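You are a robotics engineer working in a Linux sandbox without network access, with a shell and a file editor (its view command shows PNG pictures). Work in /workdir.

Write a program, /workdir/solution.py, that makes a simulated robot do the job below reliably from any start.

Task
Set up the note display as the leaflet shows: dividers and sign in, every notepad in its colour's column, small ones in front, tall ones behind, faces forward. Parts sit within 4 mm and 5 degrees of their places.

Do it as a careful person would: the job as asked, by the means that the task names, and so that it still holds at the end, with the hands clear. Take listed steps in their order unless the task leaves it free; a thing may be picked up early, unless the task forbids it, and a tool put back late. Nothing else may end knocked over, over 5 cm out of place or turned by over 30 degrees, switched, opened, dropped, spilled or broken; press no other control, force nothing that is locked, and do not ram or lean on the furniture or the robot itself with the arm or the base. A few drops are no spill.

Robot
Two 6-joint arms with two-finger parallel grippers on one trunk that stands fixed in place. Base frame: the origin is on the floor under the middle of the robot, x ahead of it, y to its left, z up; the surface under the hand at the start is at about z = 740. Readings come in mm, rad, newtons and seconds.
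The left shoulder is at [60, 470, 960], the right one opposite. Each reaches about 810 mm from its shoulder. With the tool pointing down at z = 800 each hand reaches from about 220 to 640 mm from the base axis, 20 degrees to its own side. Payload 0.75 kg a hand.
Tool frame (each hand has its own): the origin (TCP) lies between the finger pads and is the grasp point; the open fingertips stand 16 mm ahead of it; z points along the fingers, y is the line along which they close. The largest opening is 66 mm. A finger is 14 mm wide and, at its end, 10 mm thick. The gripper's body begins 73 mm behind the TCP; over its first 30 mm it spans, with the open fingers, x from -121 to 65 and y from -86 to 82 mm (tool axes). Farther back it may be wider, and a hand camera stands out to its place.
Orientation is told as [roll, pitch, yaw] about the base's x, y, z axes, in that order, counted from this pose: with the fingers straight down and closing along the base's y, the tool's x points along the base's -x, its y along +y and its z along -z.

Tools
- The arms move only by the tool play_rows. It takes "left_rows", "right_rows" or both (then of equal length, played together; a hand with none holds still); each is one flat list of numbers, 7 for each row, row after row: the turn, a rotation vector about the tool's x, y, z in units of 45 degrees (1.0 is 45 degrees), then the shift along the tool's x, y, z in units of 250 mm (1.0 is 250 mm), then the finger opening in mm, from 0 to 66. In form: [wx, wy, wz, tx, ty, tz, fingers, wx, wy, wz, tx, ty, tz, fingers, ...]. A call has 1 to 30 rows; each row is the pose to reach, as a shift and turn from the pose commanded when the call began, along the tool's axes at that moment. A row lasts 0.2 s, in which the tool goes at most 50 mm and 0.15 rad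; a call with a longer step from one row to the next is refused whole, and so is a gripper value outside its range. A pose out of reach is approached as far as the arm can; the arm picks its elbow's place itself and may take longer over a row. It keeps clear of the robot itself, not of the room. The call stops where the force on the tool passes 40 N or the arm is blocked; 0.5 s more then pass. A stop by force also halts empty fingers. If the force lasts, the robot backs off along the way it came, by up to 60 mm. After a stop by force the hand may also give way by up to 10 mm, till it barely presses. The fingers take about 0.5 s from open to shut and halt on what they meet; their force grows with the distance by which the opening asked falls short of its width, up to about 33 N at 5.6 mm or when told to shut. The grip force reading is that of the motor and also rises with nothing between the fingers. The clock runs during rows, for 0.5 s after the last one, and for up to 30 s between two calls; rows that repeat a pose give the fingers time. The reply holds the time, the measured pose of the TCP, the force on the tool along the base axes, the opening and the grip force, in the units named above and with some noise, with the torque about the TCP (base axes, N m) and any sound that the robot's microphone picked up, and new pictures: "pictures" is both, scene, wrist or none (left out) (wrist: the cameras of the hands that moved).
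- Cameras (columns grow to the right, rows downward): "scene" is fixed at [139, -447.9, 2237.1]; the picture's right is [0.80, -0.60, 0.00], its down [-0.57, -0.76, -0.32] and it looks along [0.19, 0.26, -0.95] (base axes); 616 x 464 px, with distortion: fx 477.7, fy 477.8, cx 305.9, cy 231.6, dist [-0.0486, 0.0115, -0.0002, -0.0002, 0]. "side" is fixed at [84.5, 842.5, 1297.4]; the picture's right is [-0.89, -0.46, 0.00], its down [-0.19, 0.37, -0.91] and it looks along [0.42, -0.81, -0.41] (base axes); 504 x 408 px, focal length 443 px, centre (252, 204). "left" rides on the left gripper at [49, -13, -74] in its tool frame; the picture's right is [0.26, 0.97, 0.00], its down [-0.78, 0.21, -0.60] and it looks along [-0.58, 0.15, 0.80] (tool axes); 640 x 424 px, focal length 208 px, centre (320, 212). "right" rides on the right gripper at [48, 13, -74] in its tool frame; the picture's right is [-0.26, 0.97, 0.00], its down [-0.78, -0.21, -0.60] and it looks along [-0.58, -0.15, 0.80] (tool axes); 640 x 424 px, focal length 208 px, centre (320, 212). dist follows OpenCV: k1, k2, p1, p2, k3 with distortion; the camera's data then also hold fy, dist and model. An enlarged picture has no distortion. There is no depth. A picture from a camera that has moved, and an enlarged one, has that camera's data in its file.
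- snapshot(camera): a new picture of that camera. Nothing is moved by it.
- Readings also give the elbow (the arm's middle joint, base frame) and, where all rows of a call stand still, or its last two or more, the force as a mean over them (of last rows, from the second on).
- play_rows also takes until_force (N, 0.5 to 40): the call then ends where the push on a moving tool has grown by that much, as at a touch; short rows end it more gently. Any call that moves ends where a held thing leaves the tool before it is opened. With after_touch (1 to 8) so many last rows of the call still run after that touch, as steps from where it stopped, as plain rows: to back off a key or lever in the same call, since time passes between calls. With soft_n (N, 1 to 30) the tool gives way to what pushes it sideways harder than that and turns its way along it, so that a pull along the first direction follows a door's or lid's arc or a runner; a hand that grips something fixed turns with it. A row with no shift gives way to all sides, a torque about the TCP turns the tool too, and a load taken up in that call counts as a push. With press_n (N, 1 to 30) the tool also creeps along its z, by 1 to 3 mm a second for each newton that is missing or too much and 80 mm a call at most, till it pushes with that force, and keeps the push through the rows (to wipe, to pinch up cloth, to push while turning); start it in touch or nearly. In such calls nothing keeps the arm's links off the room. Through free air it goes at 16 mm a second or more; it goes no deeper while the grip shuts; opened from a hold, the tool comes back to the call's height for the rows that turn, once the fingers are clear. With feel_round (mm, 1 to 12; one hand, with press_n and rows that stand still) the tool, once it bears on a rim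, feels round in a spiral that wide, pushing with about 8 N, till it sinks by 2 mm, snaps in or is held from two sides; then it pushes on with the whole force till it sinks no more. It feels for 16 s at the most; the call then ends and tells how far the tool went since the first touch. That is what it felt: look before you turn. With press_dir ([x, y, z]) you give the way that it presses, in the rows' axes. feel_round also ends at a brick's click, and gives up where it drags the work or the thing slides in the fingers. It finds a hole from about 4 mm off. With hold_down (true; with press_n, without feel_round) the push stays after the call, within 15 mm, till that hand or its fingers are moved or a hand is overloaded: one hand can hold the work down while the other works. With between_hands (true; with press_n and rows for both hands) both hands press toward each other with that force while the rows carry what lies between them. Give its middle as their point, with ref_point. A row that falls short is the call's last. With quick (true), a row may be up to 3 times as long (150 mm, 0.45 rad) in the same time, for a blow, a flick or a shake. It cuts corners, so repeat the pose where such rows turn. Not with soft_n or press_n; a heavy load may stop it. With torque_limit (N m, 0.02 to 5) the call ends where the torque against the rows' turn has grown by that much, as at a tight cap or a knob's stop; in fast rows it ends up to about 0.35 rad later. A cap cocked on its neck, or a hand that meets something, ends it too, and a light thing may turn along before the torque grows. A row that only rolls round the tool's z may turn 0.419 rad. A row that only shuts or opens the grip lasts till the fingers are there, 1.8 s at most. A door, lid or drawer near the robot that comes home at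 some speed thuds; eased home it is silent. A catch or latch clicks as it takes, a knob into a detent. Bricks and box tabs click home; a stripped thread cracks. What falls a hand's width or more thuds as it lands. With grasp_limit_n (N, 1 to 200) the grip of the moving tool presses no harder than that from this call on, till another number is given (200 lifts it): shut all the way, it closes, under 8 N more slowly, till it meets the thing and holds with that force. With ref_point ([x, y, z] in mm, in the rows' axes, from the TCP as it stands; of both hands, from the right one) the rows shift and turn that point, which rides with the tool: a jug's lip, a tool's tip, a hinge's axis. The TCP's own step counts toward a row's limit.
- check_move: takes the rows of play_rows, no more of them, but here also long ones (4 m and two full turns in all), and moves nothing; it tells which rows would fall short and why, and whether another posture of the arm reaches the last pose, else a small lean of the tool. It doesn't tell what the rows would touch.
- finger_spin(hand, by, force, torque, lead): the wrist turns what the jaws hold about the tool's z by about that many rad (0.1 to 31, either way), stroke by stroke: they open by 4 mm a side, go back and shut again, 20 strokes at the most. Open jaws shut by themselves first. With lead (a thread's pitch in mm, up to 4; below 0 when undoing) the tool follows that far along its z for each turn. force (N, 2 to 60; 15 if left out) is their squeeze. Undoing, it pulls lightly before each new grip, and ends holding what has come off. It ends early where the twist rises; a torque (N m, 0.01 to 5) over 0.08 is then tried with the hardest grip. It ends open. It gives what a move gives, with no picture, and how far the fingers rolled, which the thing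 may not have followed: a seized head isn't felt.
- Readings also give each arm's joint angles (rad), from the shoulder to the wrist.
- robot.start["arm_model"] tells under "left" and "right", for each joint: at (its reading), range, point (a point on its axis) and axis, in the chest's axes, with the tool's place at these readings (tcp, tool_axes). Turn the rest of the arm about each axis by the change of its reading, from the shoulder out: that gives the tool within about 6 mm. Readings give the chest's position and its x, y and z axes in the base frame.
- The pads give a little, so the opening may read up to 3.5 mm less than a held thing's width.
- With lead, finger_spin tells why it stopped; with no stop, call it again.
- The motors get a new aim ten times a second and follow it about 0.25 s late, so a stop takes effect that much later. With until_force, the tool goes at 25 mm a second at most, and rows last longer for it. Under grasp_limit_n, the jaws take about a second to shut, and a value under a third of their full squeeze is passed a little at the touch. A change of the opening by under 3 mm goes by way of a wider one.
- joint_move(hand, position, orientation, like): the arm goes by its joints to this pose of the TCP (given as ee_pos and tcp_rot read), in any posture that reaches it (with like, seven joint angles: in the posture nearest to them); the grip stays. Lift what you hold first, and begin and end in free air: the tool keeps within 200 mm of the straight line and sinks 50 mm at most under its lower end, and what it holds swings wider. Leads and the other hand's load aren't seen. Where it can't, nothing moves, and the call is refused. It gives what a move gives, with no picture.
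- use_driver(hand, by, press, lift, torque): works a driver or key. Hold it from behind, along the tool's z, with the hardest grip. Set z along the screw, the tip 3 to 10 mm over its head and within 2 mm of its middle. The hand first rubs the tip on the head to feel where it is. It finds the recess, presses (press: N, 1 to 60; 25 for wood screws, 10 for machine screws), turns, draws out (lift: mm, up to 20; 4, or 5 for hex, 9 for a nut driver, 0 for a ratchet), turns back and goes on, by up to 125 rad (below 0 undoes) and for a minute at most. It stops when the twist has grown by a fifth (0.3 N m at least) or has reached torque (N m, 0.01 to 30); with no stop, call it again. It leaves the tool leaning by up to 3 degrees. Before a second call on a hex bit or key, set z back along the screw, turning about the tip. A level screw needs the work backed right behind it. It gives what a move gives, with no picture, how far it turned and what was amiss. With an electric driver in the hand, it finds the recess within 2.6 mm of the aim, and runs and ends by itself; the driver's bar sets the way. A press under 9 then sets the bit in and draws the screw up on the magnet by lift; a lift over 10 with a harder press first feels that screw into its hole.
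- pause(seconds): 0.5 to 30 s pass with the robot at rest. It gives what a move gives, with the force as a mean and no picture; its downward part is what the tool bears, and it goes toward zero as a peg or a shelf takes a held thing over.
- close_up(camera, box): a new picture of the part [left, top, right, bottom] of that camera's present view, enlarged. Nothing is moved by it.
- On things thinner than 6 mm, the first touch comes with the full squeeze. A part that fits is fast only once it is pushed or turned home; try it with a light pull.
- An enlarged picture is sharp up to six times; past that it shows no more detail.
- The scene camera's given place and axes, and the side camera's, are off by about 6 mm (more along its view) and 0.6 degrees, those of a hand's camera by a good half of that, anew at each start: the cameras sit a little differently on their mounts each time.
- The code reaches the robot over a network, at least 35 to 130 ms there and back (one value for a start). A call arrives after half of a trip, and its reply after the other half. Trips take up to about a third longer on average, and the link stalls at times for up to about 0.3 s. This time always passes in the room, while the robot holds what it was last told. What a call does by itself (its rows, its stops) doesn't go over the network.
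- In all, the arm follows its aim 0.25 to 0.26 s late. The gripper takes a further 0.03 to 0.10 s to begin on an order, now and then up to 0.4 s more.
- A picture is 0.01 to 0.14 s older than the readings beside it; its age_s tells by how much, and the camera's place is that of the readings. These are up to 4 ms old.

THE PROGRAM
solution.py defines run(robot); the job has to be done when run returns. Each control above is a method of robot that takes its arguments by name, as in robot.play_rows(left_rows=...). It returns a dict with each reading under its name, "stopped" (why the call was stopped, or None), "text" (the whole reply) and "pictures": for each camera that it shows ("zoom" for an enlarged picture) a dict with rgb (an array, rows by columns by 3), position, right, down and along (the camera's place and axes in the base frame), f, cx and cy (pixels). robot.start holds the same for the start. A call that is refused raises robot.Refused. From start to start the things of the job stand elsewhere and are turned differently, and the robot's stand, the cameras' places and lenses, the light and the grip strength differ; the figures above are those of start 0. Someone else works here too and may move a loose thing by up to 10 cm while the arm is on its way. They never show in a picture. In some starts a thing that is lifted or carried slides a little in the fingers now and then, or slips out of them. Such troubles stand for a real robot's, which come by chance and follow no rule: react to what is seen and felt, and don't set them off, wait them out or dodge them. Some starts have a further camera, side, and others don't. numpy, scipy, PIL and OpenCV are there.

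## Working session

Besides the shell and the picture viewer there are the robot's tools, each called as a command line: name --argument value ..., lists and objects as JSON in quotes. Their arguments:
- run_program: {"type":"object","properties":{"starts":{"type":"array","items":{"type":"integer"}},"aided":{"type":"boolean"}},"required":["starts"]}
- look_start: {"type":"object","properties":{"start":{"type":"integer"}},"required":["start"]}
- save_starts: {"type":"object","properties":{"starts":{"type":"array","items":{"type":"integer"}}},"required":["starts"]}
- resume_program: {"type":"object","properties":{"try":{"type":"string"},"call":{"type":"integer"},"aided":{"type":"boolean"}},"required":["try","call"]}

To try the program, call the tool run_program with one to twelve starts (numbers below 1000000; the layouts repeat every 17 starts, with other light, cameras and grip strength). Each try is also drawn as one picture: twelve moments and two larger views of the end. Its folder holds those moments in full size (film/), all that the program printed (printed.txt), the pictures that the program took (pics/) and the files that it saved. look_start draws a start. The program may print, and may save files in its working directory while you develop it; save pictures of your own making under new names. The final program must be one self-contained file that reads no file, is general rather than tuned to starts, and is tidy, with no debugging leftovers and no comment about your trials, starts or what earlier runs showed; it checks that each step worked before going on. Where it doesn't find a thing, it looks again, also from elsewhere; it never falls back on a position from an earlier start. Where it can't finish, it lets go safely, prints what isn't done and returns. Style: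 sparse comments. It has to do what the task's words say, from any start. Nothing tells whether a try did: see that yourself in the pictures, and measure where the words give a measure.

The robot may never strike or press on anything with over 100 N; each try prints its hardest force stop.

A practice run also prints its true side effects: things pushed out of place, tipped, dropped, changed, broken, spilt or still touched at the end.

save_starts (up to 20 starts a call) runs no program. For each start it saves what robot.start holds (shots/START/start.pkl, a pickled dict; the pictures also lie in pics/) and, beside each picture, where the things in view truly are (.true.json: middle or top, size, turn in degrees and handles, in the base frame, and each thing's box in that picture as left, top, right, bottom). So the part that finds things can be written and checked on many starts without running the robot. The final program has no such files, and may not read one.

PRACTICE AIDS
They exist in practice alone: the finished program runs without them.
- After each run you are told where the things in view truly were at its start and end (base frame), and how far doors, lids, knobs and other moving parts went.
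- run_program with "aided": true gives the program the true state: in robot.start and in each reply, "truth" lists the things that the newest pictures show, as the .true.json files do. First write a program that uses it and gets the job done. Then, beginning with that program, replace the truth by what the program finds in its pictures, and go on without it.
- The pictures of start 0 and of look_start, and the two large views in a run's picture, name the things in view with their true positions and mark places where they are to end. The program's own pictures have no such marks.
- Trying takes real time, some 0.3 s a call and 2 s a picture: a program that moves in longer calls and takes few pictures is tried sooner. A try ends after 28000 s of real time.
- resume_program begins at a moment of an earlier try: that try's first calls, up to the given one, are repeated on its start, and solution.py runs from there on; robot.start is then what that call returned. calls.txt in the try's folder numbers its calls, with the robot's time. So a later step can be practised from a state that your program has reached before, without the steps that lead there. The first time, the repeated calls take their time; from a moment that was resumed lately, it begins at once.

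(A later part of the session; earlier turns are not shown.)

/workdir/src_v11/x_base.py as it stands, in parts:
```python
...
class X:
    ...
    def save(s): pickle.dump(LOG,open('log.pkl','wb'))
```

View /workdir/runs/053_start76/film.png

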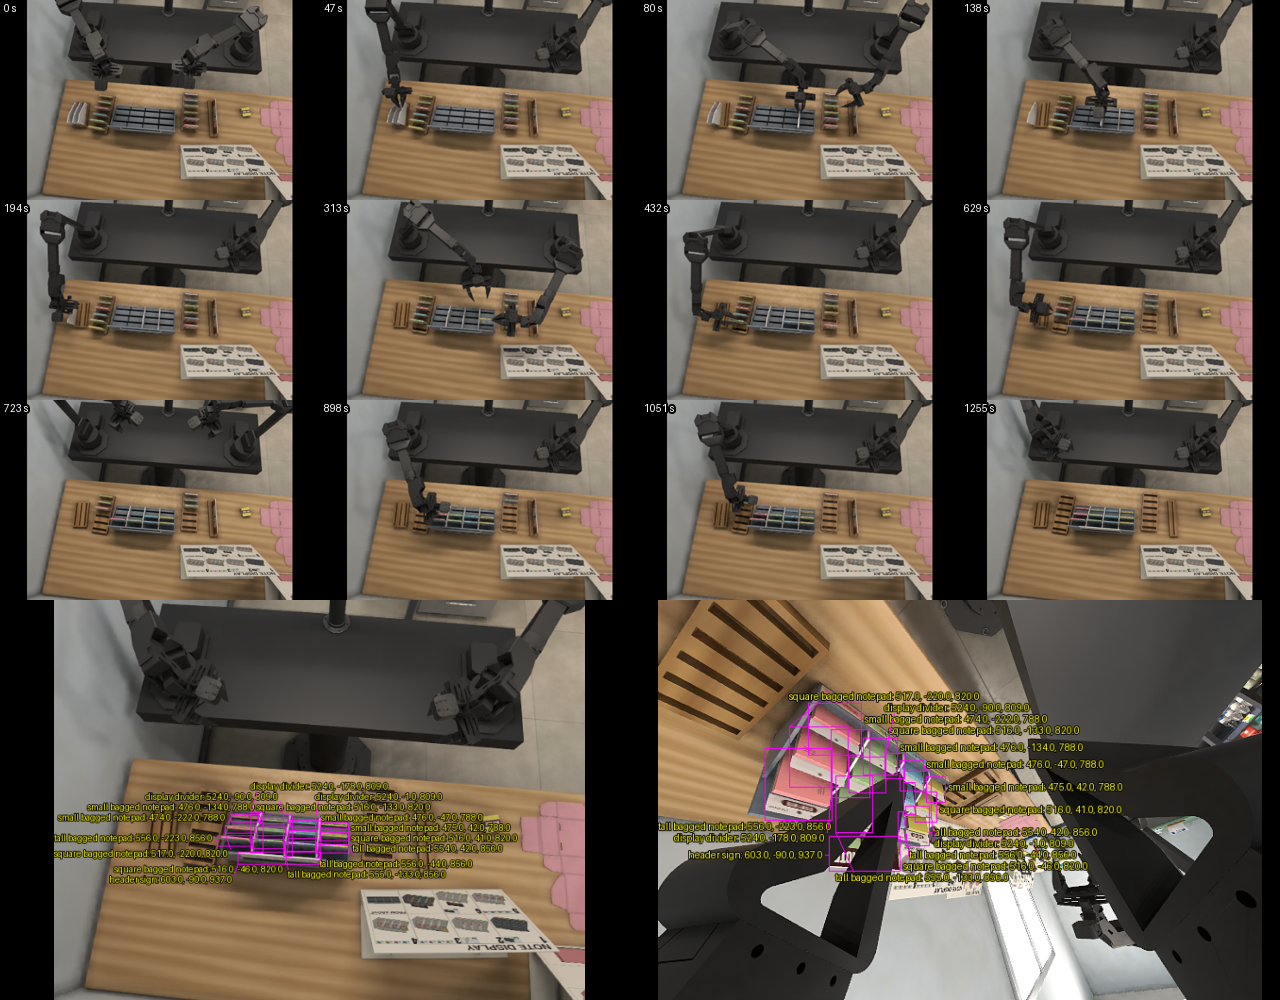

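```bash
cd /workdir; sed -n 1786,2234p solution.py
```

```text
# ---------------------------------------------------------------- the job

TRIES = 8


def around(part, low=None, high=None, margin=14):
    lo, hi = part.shape.lo, part.shape.hi
    zs = lo[2] - margin if low is None else low, hi[2] + margin / 2 if high is None else high
    return lambda: apply(part.world(), corners((-margin, margin), (lo[1] - margin, hi[1] + margin), zs))


def rims(part, grasp):
    """For each rim that the part meets on its way down: its height, the part's offset there, the y of the point that
    meets it, and that point's tolerances in mm and degrees. The sign goes in with one corner first."""
    first, last = MOUTHS[part.kind]
    if part.kind in ROWS:
        column = part.goal.T[1, 3]
        side_wall = [(45, shift(-3, -np.sign(column)), 0, (2, 1, 3), .8)] if abs(column) > PITCH else []
        return [(first, shift(-3.5), 0, (2, 1, 3), .8), *side_wall, (last, shift(.3), 0, (.7, 1.2, 2.5), .7)]
    if part.kind == 'divider':
        return [(rim, shift(y=x), y, within, (.7, .7, .3)) for rim, x, y, within in (
            (first, -3, 50, (1.5, .3, 2.5)), (58.8, -3, 10, (1.5, .5, 3)),
            (38.9, -3, -30, (1.5, .5, 3)), (last, 0, -60, (.6, .5, 3)))]
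    k = np.sign(grasp.T[1, 3] - .1 * grasp.arm.side)
    y = k * part.shape.hi[1]
    near, far = (shift(y=corner + by * k) @ turn(x=-3 * k) @ shift(y=-corner) for corner, by in ((y, -1.5), (-y, .4)))
    return [(first, near, y, (.35, 1.2, 2.5), (.7, .9, .5)), (first, far, -y, (.5, .7, 2.5), (.7, .9, .5))]


class Job:
    def __init__(self, robot):
        self.world = World(robot)
        self.planner = Planner(self.world)

    def travel(self, arm, T):
        arm.retreat = None
        if not arm.travel(self.planner.route(arm, T)) and (arm.stopped or not arm.travel(self.planner.route(arm, T))):
            raise Trouble('the arm was stopped on its way')

    def rest(self, arm):
        T = shift(270, -270 * arm.side, 1060) @ turn(x=25 * arm.side) @ turn(z=70 * arm.side) @ pose(DOWN)
        if norm(gap(arm.tool.T, T)[3:]) > 30:
            self.travel(arm, T)

    def park(self):
        for arm in self.world.arms:
            arm.grip = 66.
            self.travel(arm, self.world.park_pose(arm))

    def make_way(self, arm, *poses):
        """Sends the other hand away if it is near these poses."""
        other = self.world.other(arm)
        if other.held is None and min(norm(gap(other.tool.T, T)[3:]) for T in poses) < 380:
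            self.rest(other)

    def watch(self, arm, target, normal, busy):
        arm.grip = 66.
        self.travel(arm, self.planner.post(arm, target, normal, busy))
        if not any(self.world.look([arm]).good for _ in range(2)):
            raise Trouble('the display is not in sight')

    def look_at_held(self, arms, low=None, high=None, moved=False):
        """Finds how the part lies in the first hand. That hand sees it edge on, so only a second one tells it all."""
        part = arms[0].held
        x, y, z = apply(inv(part.T), (0, 0, 16))
        if part.kind in ROWS and z < BLOCKS[part.kind] - 3 and arms[0].opening < 2:
            part.T = part.T @ shift(x - HEADERS[part.kind][0][0], 0, z - BLOCKS[part.kind] - 12)
        before, close = part.T, around(part, low, high)
        grip, axis = apply(inv(before), (0, 0, 6)), before[1, :3]
        if len(arms) == 1:
            if self.world.look(arms, part, spread((.3, .7, .7), (.4, .3, 1), grip), close).share([part]) < .6:
                part.T = before
            return
        usual = spread((2, 1.2, 1), (.5, 2, 2), grip) if moved else spread((1, .7, .7), (.4, 1, 1), grip)
        swung = [before @ shift(*grip) @ turn(*axis * angle) @ shift(*-grip) for angle in range(-96, 97, 12)]
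        swung += [T @ shift(0, *-way * part.world()[2, 1:3]) for T in swung[7:10] for way in (15, 30)]
        for doubt, region, starts, enough in ((usual, close, [before], .66),
                                              (spread((5, 1.5, 1.5), (.7, 7, 8), grip), close, [before], .66),
                                              (spread((5, 2, 2), (1, 7, 8), grip), around(part, margin=45), swung, .5)):
            part.T = before
            fit = self.world.look(arms, part, doubt, region, starts)
            if fit.good and fit.share([part], arms[1].camera) > enough and fit.weaker_share(part, arms[1].camera) > .4:
                return
        part.T = before
        raise Lost(f'the {part} is not seen in the hand')

    def check_grasp(self, grasp, part):
        change = untwist(part.T @ grasp.T)
        if norm(change[:3]) > 5 * DEG or norm(change[3:]) > 6:
            raise Slid(f'the {part} has slid in the fingers')

    def close_in(self, arms, part, grasp, back, doubt):
        """Brings the open fingers from a little way off to their place on the part, looking on the way."""
        arm, back = arms[0], back @ part.world()[:3, :3]

        def goal(distance=0):
            return part.world() @ shift(*back * (distance + 3 * grasp.across)) @ grasp.T

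        clear = next((d for d in range(26, 55, 4) if clearance(arm.ghost(goal(d), 0), [part], 2) > 0), 55)
        arm.grip = grasp.opening
        self.travel(arm, goal(clear + 27))
        arm.retreat = arm.tool.T
        for _ in range(3):
            before = inv(arm.tool.T) @ goal()
            fit = self.world.look(arms, part, doubt, around(part))
            if not fit.good or fit.share([part], arm.camera) < .42:
                raise Trouble(f'the {part} is not where it was')
            change = gap(before, inv(arm.tool.T) @ goal())
            arm.line(goal(clear + 9))
            if norm(change[3:]) < 3 and norm(change[:3]) < 2 * DEG:
                break
        across = np.abs(goal()[:3, 1]) ** 2
        arm.settle(goal(clear + 9), (0, 0, 16), 3 - 1.5 * across, 1.5, 2)
        arm.line(goal(2), step=12)
        if norm(gap(arm.tool.T, goal())[3:]) > 14:
            raise Trouble(f'the hand was stopped at the {part}')
        arm.settle(goal(), (0, 0, 10), 1.4 - .6 * across, .8, 4)
        if grasp.across and not arm.line(goal(-4), step=4, touching=True):
            raise Trouble(f'the hand was stopped at the {part}')

    def seize(self, part, grasp):
        arm, T = grasp.arm, grasp.T
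        if not arm.shut_on(grasp.thick):
            raise Trouble(f'the fingers did not shut on the {part} as they should')
        off = untwist(inv(part.world() @ T) @ arm.tool.T) * [0, 1, 0, 1, 0, 1]
        part.parent, part.T, arm.held = arm.tool, inv(grasp.T @ twist(off)), part

    def pick(self, part, grasp):
        """Takes the part and draws it straight out of its slot, or away from what it leans on."""
        arm, racked = grasp.arm, part.parent is part.rack
        self.make_way(arm, part.world() @ grasp.T, arm.tool.T)
        lean = 1.5 if part.kind in ROWS else 2.5
        doubt = spread((.3, lean, .7), (1, .7, .3)) if racked else spread(1, 1, part.shape.hi[2] / 2 * UP)
        part.missed.append(grasp)
        self.close_in([arm], part, grasp, grasp.entry, doubt)
        # A thin part may lean in its slot, and is drawn out as it leans.
        slot = part.home if part.kind in ROWS else part.T
        self.seize(part, grasp)
        part.missed.pop()
        arm.retreat = shift(*grasp.exit) @ arm.tool.T
        within = (.7, 1.2, 5) if part.kind in ROWS else (1.2, .7, 5)
        for height in (11, 24, 45) if racked else ():
            def goal():
                return part.rack.T @ slot @ shift(z=height) @ inv(part.T)

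            arm.line(goal(), step=4)
            if height == 11:
                self.look_at_held([arm])
            if height < 45:
                arm.settle(goal(), part.T[:3, 3], within, 1., 3, touching=height < 20)
        if not racked:
            arm.line(arm.retreat, step=5, touching=True)
        self.look_at_held([arm])

    def pass_on(self, part, give, take, spot):
        giver, taker = give.arm, take.arm
        self.make_way(giver, spot @ give.T)
        self.travel(giver, spot @ inv(part.T))
        self.watch(taker, apply(spot, (0, 0, part.shape.hi[2] / 2)), spot[:3, 0], giver.ghost_at(giver.q))
        self.look_at_held([giver, taker], moved=True)
        self.check_grasp(give, part)
        self.close_in([taker, giver], part, take, -(part.world() @ take.T)[:3, 2],
                      spread((.3, .7, .7), (.5, .4, .7), give.T[:3, 3]))
        self.seize(part, take)
        giver.held, giver.retreat, taker.retreat = None, giver.tool.T @ shift(z=-75), None
        giver.squeeze(give.opening + 6)
        giver.withdraw(15)

    def put(self, part, grasp):
        """Lowers the part past one rim after the other, looking before each, and lets it go."""
        arm, E, (first, last) = grasp.arm, grasp.ending, MOUTHS[part.kind]
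        arms, G = [arm, self.world.other(arm)], part.goal.world()
        stages = rims(part, grasp)

        def goal(height, offset=np.eye(4)):
            return G @ shift(z=height - E[2, 3]) @ offset @ E @ inv(part.T)

        def height(y=0):
            return apply(inv(G) @ part.world(), (0, y, 0))[2]

        def point(y):
            return apply(part.T, (0, y, 0))

        def descend(to, offset, y, within, degrees):
            arm.nudge(goal(to, offset), point(y), within, degrees, touching=True)
            return height(y) < to + 3.5

        self.make_way(arm, goal(0), arm.tool.T)
        self.travel(arm, shift(-2) @ goal(first + 24, stages[0][1]))
        arm.retreat = arm.tool.T
        self.watch(arms[1], raised(G, first)[:3, 3], G[:3, 0], arm.ghost_at(arm.q) + arm.ghost_at(arm.posture(goal(0))))
        self.look_at_held(arms, -40, moved=True)
        self.check_grasp(grasp, part)
        for k, (rim, offset, y, within, degrees) in enumerate(stages):
            way_down = shift(-2.8) if part.kind in ROWS and rim == last else np.eye(4)
            firmer = 6 * (part.kind == 'sign' and k > 0)
            for attempt in range(6):
                if height(y) > rim + 9:
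                    if k > 0:
                        roughly = np.add(within, (2, .5, 9))
                        arm.settle(goal(height(y), way_down @ offset), point(y), roughly, 1.5, 2, touching=True)
                    arm.line(goal(rim + 5, way_down @ offset), step=8, touching=k > 0)
                if height(y) < rim + 16:
                    arm.settle(goal(rim + 4, offset), point(y), within, degrees, 2, touching=k > 0)
                    self.look_at_held(arms, -25, 45)
                    arm.settle(goal(rim + 4, offset), point(y), within, degrees, 4, touching=k > 0)
                    if descend(rim - 7, offset, y, within, degrees):
                        break
                self.look_at_held(arms, -25, 45, moved=True)
                if abs(height(y) - rim - 1) < 4 + firmer / 3:
                    descend(rim - 7 - firmer, offset, y, within, degrees)
                    if height(y) < rim - 3:
                        self.look_at_held(arms, -25, 45, moved=True)
                if height(y) < rim - 3:
                    break
                arm.line(goal(max(rim, height(y)) + 5, offset), step=8, touching=True)
            else:
                raise Trouble(f'the {part} does not go in')
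        for attempt in range(3):
            descend(E[2, 3], np.eye(4), 0, (1, 1, 2), .7)
            self.look_at_held(arms, 0, moved=attempt > 0)
            if height() < min(E[2, 3] + 5 + 2.5 * attempt, last - 3):
                break
        else:
            raise Trouble(f'the {part} does not go in')
        arm.held, arm.retreat = None, raised(arm.tool.T, 45)
        part.parent, part.T = part.goal, np.eye(4)
        arm.squeeze(grasp.parting)
        arm.withdraw(12)
        fit = self.world.look(arms, part, spread((1, 3, 1), (1.5, 1.5, 3)), around(part, 0))
        if fit.share([part]) < .55 or not part.seated():
            raise Trouble(f'the {part} does not stand right')

    def carry(self, part):
        grasps, spots = self.planner.plan(part)
        if grasps and grasps[0].arm.held is None:
            self.pick(part, grasps[0])
            if grasps[0].across:
                if not self.show(grasps[0].arm):
                    raise Trouble(f'the {part} slipped out of the fingers')
                grasps, spots = self.planner.plan(part)
        if grasps is None:
            raise Trouble(f'no grasp found for the {part}')
        for give, take, spot in zip(grasps, grasps[1:], spots):
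            self.pass_on(part, give, take, spot)
        self.put(part, grasps[-1])

    def show(self, arm):
        """Holds a part up for the other hand to see, and tells whether it is still there."""
        part, other = arm.held, self.world.other(arm)
        tilt = (55, 25, 40)[part.tries % 3] * arm.side
        T = shift(self.world.display.T[0, 3] - 110, -30 * arm.side, 1060) @ turn(x=tilt) @ turn(z=90 * arm.side) @ pose(DOWN)
        self.make_way(arm, T, arm.tool.T)
        self.travel(arm, T)
        self.watch(other, apply(part.world(), part.middle), part.world()[:3, 0], arm.ghost_at(arm.q))
        try:
            self.look_at_held([arm, other], moved=True)
        except Lost:
            if arm.opening > 2 or arm.force > 1.15 * arm.empty_force:
                raise
            arm.held = None
        return arm.held is part

    def survey_place(self, point, size=90):
        """Views from up to four sides of a place, by the hands' cameras."""
        world, views = self.world, []
        for arm in sorted(world.arms, key=lambda a: -norm(a.joints.shoulder - point)):
            self.make_way(arm, shift(*point), arm.tool.T)
            for normal in ((1, 0, -.6), (0, arm.side, -.6)):
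                try:
                    self.watch(arm, point, normal / norm(normal), world.other(arm).bodies)
                except Trouble:
                    continue
                if all(norm(gap(view.camera.T, arm.camera.world())[3:]) > 25 for view in views):
                    views += world.still_view(arm, point + corners((-size, size), (-size, size), (-30, 90)))
        return views

    def seek_rack(self, rack):
        """Looks with the hands' cameras for a rack that the scene camera did not show, keeping them off its side of the table."""
        world = self.world
        xs, ys, yaws = world.window(rack)
        world.room.append(Node(np.eye(4), None, Shape([box(xs + [-70, 70], ys + [-60, 60], (TABLE, TABLE + 140), 'mask')], 40.)))
        views = self.survey_place(np.r_[xs.mean(), ys.mean(), TABLE + 40], 170)
        self.park()
        world.room.pop()
        world.find_rack(rack, views)

    def seek(self, part, last):
        """Finds a part that isn't where it should be: in the patches of its colours on the table, or in one of its slots."""
        world, outline = self.world, Outline(part)
        part.missing |= any(part.parent is arm.tool for arm in world.arms)
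        self.park()
        if norm(gap(last, part.slots()[0])[3:]) < 9:
            world.follow_rack(part.rack)
        part.missing, part.parent, part.T = True, None, last
        overview = list(zip(world.table_views(), world.first_clues))
        way = np.linspace(*(apply(T, part.middle) for T in (part.slots()[0] if part.sighted is None else part.sighted, last)), 20)
        places = [spot for view, before in overview for spot in world.clues(view, outline.stuffs, before).spots()]
        places += [(3000, apply(T, part.middle)) for T in part.slots()]
        places = [(area / (1 + (norm((way - point)[:, :2], axis=1).min() / 90) ** 2), point)
                  for area, point in places + [(300, np.r_[end[:2], TABLE]) for end in way[::19]]]
        tried, best = [], (.65, None, [])
        for weight, point in sorted(places, key=lambda place: -place[0]):
            if len(tried) < 6 and best[0] < 1.3 - .1 * len(tried) and all(norm(point - other) > 60 for other in tried):
                tried.append(point)
                views = self.survey_place(point)
                if views:
                    world.review(views, world.parts_near(point))
                    pairs = [(view, None) for view in views] + overview
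                    clues = [world.clues(view, outline.stuffs, before) for view, before in pairs
                             if view.inside(view.pixel(point), 30)]
                    best = max(best, (*world.locate(outline, clues, point, last), views), key=lambda b: b[0])
        if best[1] is None:
            part.T = last
            raise Trouble(f'the {part} was not found')
        part.missing, part.T, part.sighted = False, best[1], best[1]
        part.lodge()
        world.review(best[2], [other for other in world.parts_near(best[1][:3, 3]) if other is not part])

    def prop_up(self, part):
        """Pushes a pad that leans on its neighbour, and that neighbour, toward upright with the shut fingers."""
        push, length = self.planner.push(part)
        arm, T, way = push.arm, part.world() @ push.T, push.exit
        self.make_way(arm, T, arm.tool.T)
        arm.grip = 1.
        self.travel(arm, raised(T, 45))
        arm.retreat = arm.tool.T
        if not self.world.look([arm], close=around(part)).good:
            raise Trouble(f'the {part} is not in sight')
        arm.line(T, step=10)
        arm.settle(T, (0, 0, 16), (2, 3, 1.5), 2, 3, touching=True)
        arm.line(shift(*way * length) @ T, step=3, touching=True)
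        arm.retreat = shift(*way * (length - 4) + 50 * UP) @ T

    def recover(self, part):
        """Frees the hands, and finds out where the part is."""
        for arm in sorted(self.world.arms, key=lambda a: a.held is part):
            arm.withdraw()
        last = part.world()
        if not any(arm.held is part and self.show(arm) for arm in self.world.arms):
            self.seek(part, last)
            if self.world.prop_of(part):
                self.prop_up(part)
                self.free_hands()
                self.seek(part, part.world())
        part.doubtful = False

    def lay_down(self, arm):
        """Lays what the hand holds before the display, as low as can be, so that it only sinks onto its face or back."""
        part, options, (front, middle) = arm.held, [], self.world.display.T[:2, 3] - (92, 0)
        others = self.planner.obstacles(part)
        things = [node for node in others if node not in self.world.room]
        for y, tilt, lean in itertools.product(range(-160, 161, 40), range(-20, 71, 10), (60, 45, 30, 15)):
            T = turn(y=-lean) @ turn(x=tilt * arm.side) @ turn(z=90 * arm.side) @ pose(DOWN)
            points = apply(T @ part.T, part.shape.probes)
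            T = shift(front - points[:, 0].max(), middle + y - points[:, 1].mean(), TABLE + 2 - points[:, 2].min()) @ T
            if 300 < arm.joints.stretch(T) < 600:
                room = min(clearance(arm.ghost(T, 24), others), clearance([Node(T @ part.T, None, part.shape)], things))
                options.append((tight(room, 12.) + apply(T @ part.T, part.middle)[2] / 10 + abs(y) / 400, len(options), T))
        for cost, i, T in sorted(option for option in options if np.isfinite(option[0]))[:60]:
            away = raised(T @ shift(z=-55), 15)
            if any(arm.best_posture(end) is None for end in (T, raised(T, 50), away)):
                continue
            try:
                self.make_way(arm, T, arm.tool.T)
                self.travel(arm, raised(T, 50))
            except Trouble:
                continue
            arm.line(T, step=8, touching=True)
            part.attach(None)
            arm.held, arm.retreat = None, away
            return arm.withdraw()
        raise Trouble(f'no place found to set the {part} down')

    def do(self, part):
        """Works on one part till it is seated or has had all its tries."""
        while part.tries < TRIES and not part.seated():
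            part.tries += 1
            try:
                if part.doubtful:
                    self.recover(part)
                if not part.seated():
                    self.carry(part)
            except (Trouble, ValueError, self.world.robot.Refused) as trouble:
                part.doubtful, part.trouble = not isinstance(trouble, Slid), trouble
        self.free_hands()

    def free_hands(self):
        for arm in sorted(self.world.arms, key=lambda a: a.held is not None):
            arm.least_force = -np.inf
            arm.withdraw()
            if arm.held:
                self.lay_down(arm)

    def view_display(self, arm, point):
        D = self.world.display.T
        self.make_way(arm, D)
        self.watch(arm, apply(D, point), D[:3, 0], self.world.other(arm).bodies)

    def check(self):
        """Looks the display over with both hands."""
        world, views = self.world, []
        for arm in world.arms:
            self.view_display(arm, (0, -70 * arm.side, 190))
            half = corners((-60, 80), (20 * arm.side, -180 * arm.side), (30, 240))
            views += world.still_view(arm, apply(world.display.T, half))
        world.review(views, [part for part in world.parts if part.seated()])

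    def prepare(self):
        """Finds everything on the table and lists the parts in their order."""
        world, readings = self.world, []
        world.survey()
        for arm in world.arms:
            world.calibrate(arm)
        for rack in world.racks:
            if rack.missing:
                self.seek_rack(rack)
        world.first_clues = [world.clues(view) for view in world.table_views()]
        for arm in world.arms:
            self.view_display(arm, (-76, -40 * arm.side, 17))
            readings.append(world.read_labels(arm))
            self.rest(arm)
        return world.assign(max(readings, key=lambda r: r[1])[0])

    def run(self):
        order = self.prepare()

        def due():
            return next((part for part in order if part.tries < TRIES and not part.seated()), None)

        try:
            while due():
                self.do(due())
                if not due():
                    self.check()
        finally:
            for arm in self.world.arms:
                self.rest(arm)


def run(robot):
    job = Job(robot)
    try:
        job.run()
    except (Trouble, ValueError, robot.Refused) as trouble:
        print('Stopped:', trouble)
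    for part in job.world.parts:
        if not part.seated():
            print(f'Not done: the {part} ({part.trouble})')
```

```bash
cd /workdir; python3 - <<'E'
from PIL import Image, ImageDraw
import glob,os
d='runs/053_start76/pics/'
fs=sorted([f for f in glob.glob(d+'*.png') if 760<=int(os.path.basename(f).split('_')[0])<=822], key=lambda f:int(os.path.basename(f).split('_')[0]))
print([os.path.basename(f) for f in fs])
fs=[f for f in fs if 'zoom' in f or 'scene' in f]
W,H=400,300
im=Image.new('RGB',(W*5,H*((len(fs)+4)//5)))
dr=ImageDraw.Draw(im)
for i,f in enumerate(fs):
    p=Image.open(f).convert('RGB'); p.thumbnail((W,H)); im.paste(p,(i%5*W,i//5*H)); dr.text((i%5*W+3,i//5*H+3),os.path.basename(f),fill=(255,255,0))
im.save('/tmp/m76.png')
E
```

```text
['761_right.png', '762_zoom.png', '763_left.png', '764_zoom.png', '768_left.png', '769_zoom.png', '776_left.png', '777_zoom.png', '783_right.png', '784_left.png', '785_zoom.png', '786_right.png', '787_zoom.png', '788_left.png', '789_zoom.png', '790_right.png', '791_zoom.png', '792_left.png', '793_zoom.png', '794_right.png', '795_zoom.png', '798_scene.png', '799_zoom.png', '800_zoom.png', '801_zoom.png', '803_right.png', '804_right.png', '805_zoom.png', '807_right.png', '808_right.png', '809_zoom.png', '812_left.png', '813_left.png', '814_zoom.png', '817_left.png', '818_left.png', '819_zoom.png', '821_left.png', '822_zoom.png']
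```

View /tmp/m76.png

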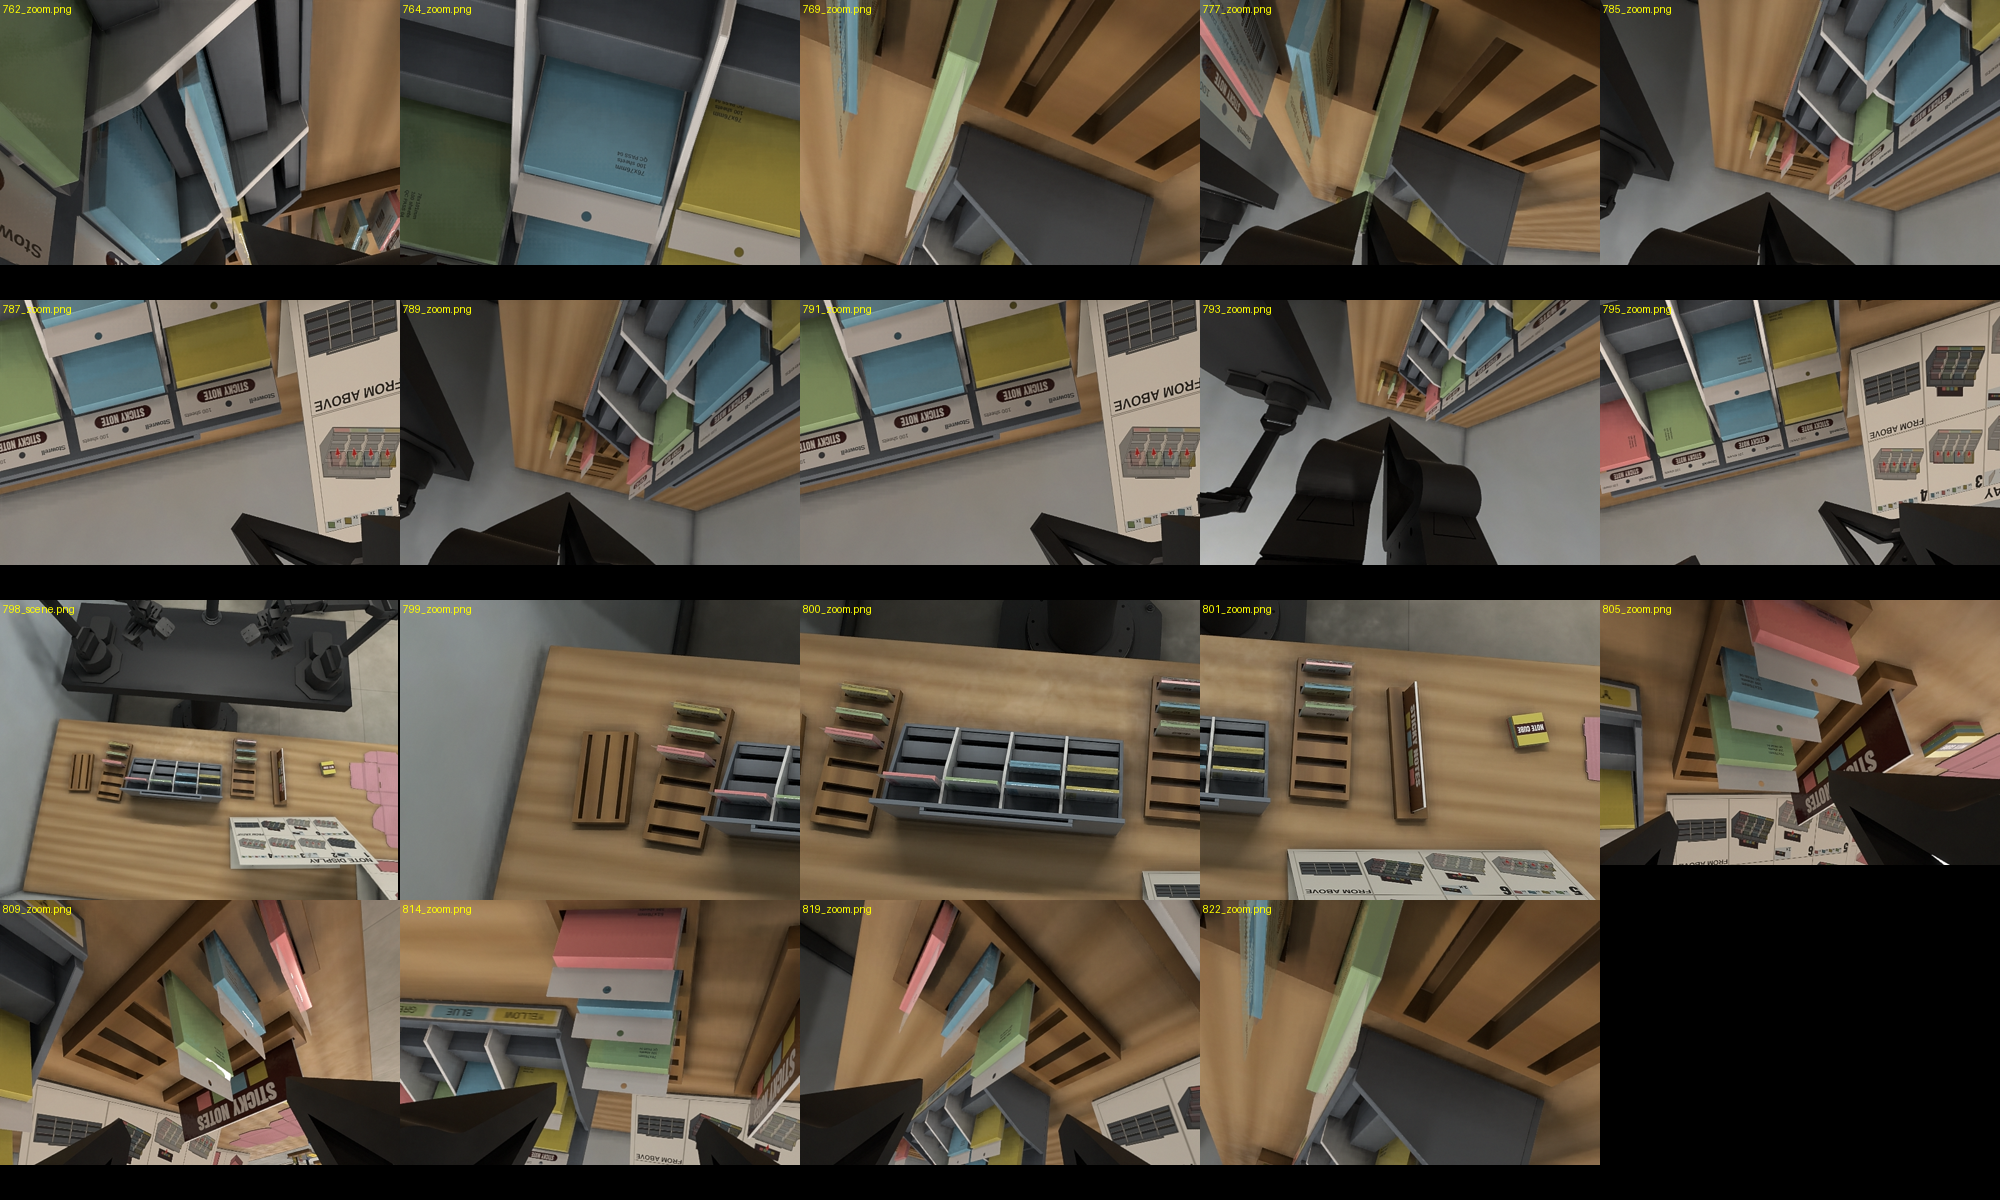

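View /workdir/runs/053_start85/film.png

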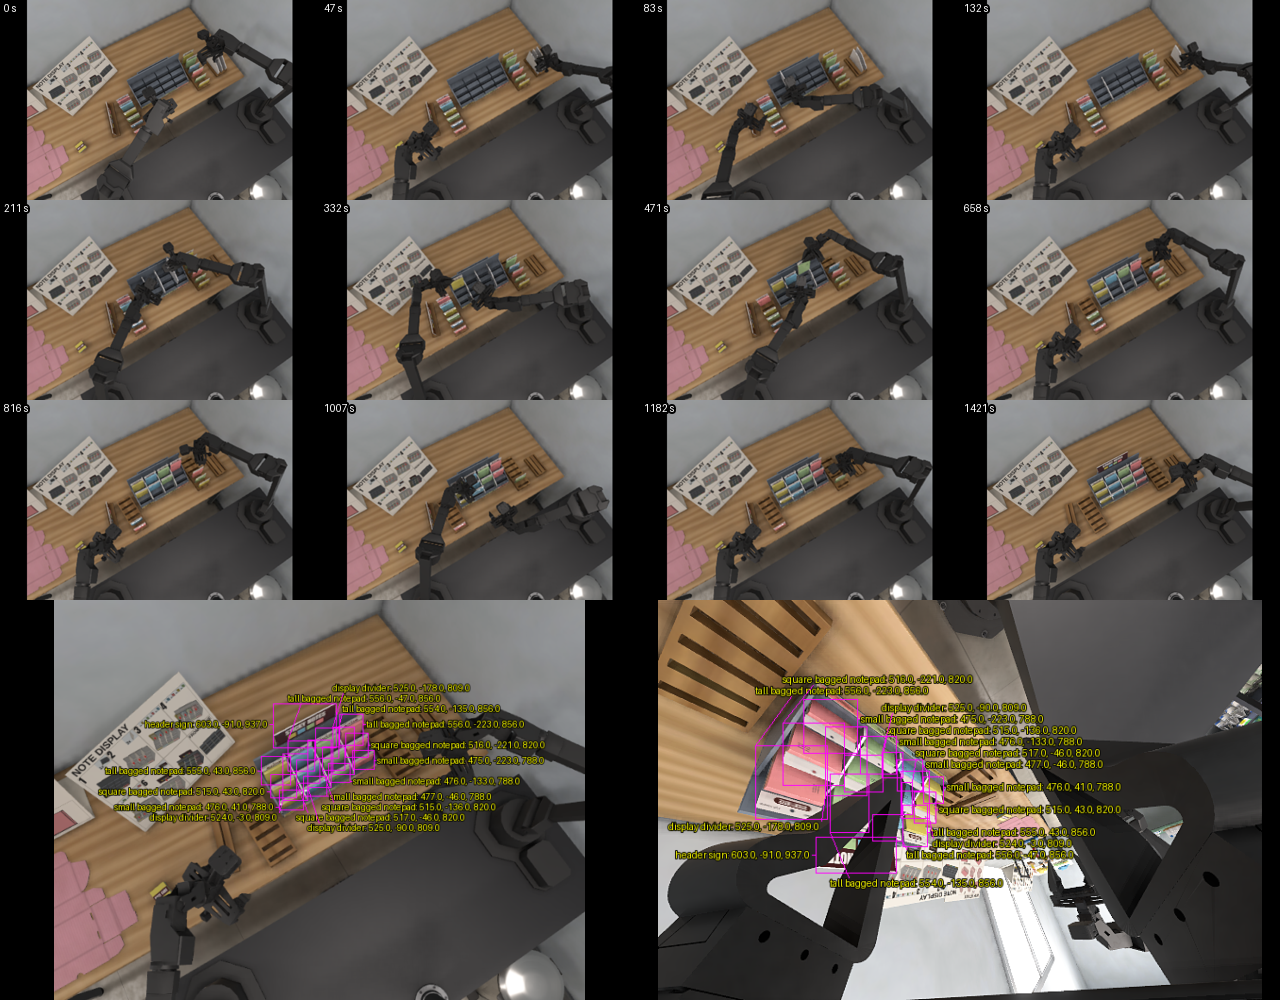

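```bash
cd /workdir; for s in 76 78 79 81 84 85 87 88 89 90 91 92; do echo "$s $(tail -1 runs/053_start$s/calls.txt) $(cmp solution.py runs/053_start$s/solution.py && echo same)"; done; python3 -c "import ast;ast.parse(open('solution.py').read());print('ok')"; head -14 solution.py
```

```text
76 1258 1254.8 s play_rows same
78 1077 1136.8 s play_rows same
79 1201 1284.8 s play_rows same
81 1100 1061.6 s play_rows same
84 1262 1285.9 s play_rows same
85 1416 1420.5 s play_rows same
87 1141 1141.3 s play_rows same
88 1218 1202.0 s play_rows same
89 1083 1082.9 s play_rows same
90 1103 1202.3 s play_rows same
91 1219 1200.2 s play_rows same
92 1097 1124.2 s play_rows same
ok
"""Sets up the note display: dividers, tall, square and small notepads, then the sign.

Lengths are in mm. Every thing is a set of convex solids; their edges are fitted to the pictures, which
gives the true place of a hand, of what it holds and of the slot that this goes into.
"""
import itertools
import math

import cv2
import numpy as np
from scipy.linalg import block_diag, cho_factor, cho_solve
from scipy.spatial import ConvexHull
from scipy.spatial.transform import Rotation
```

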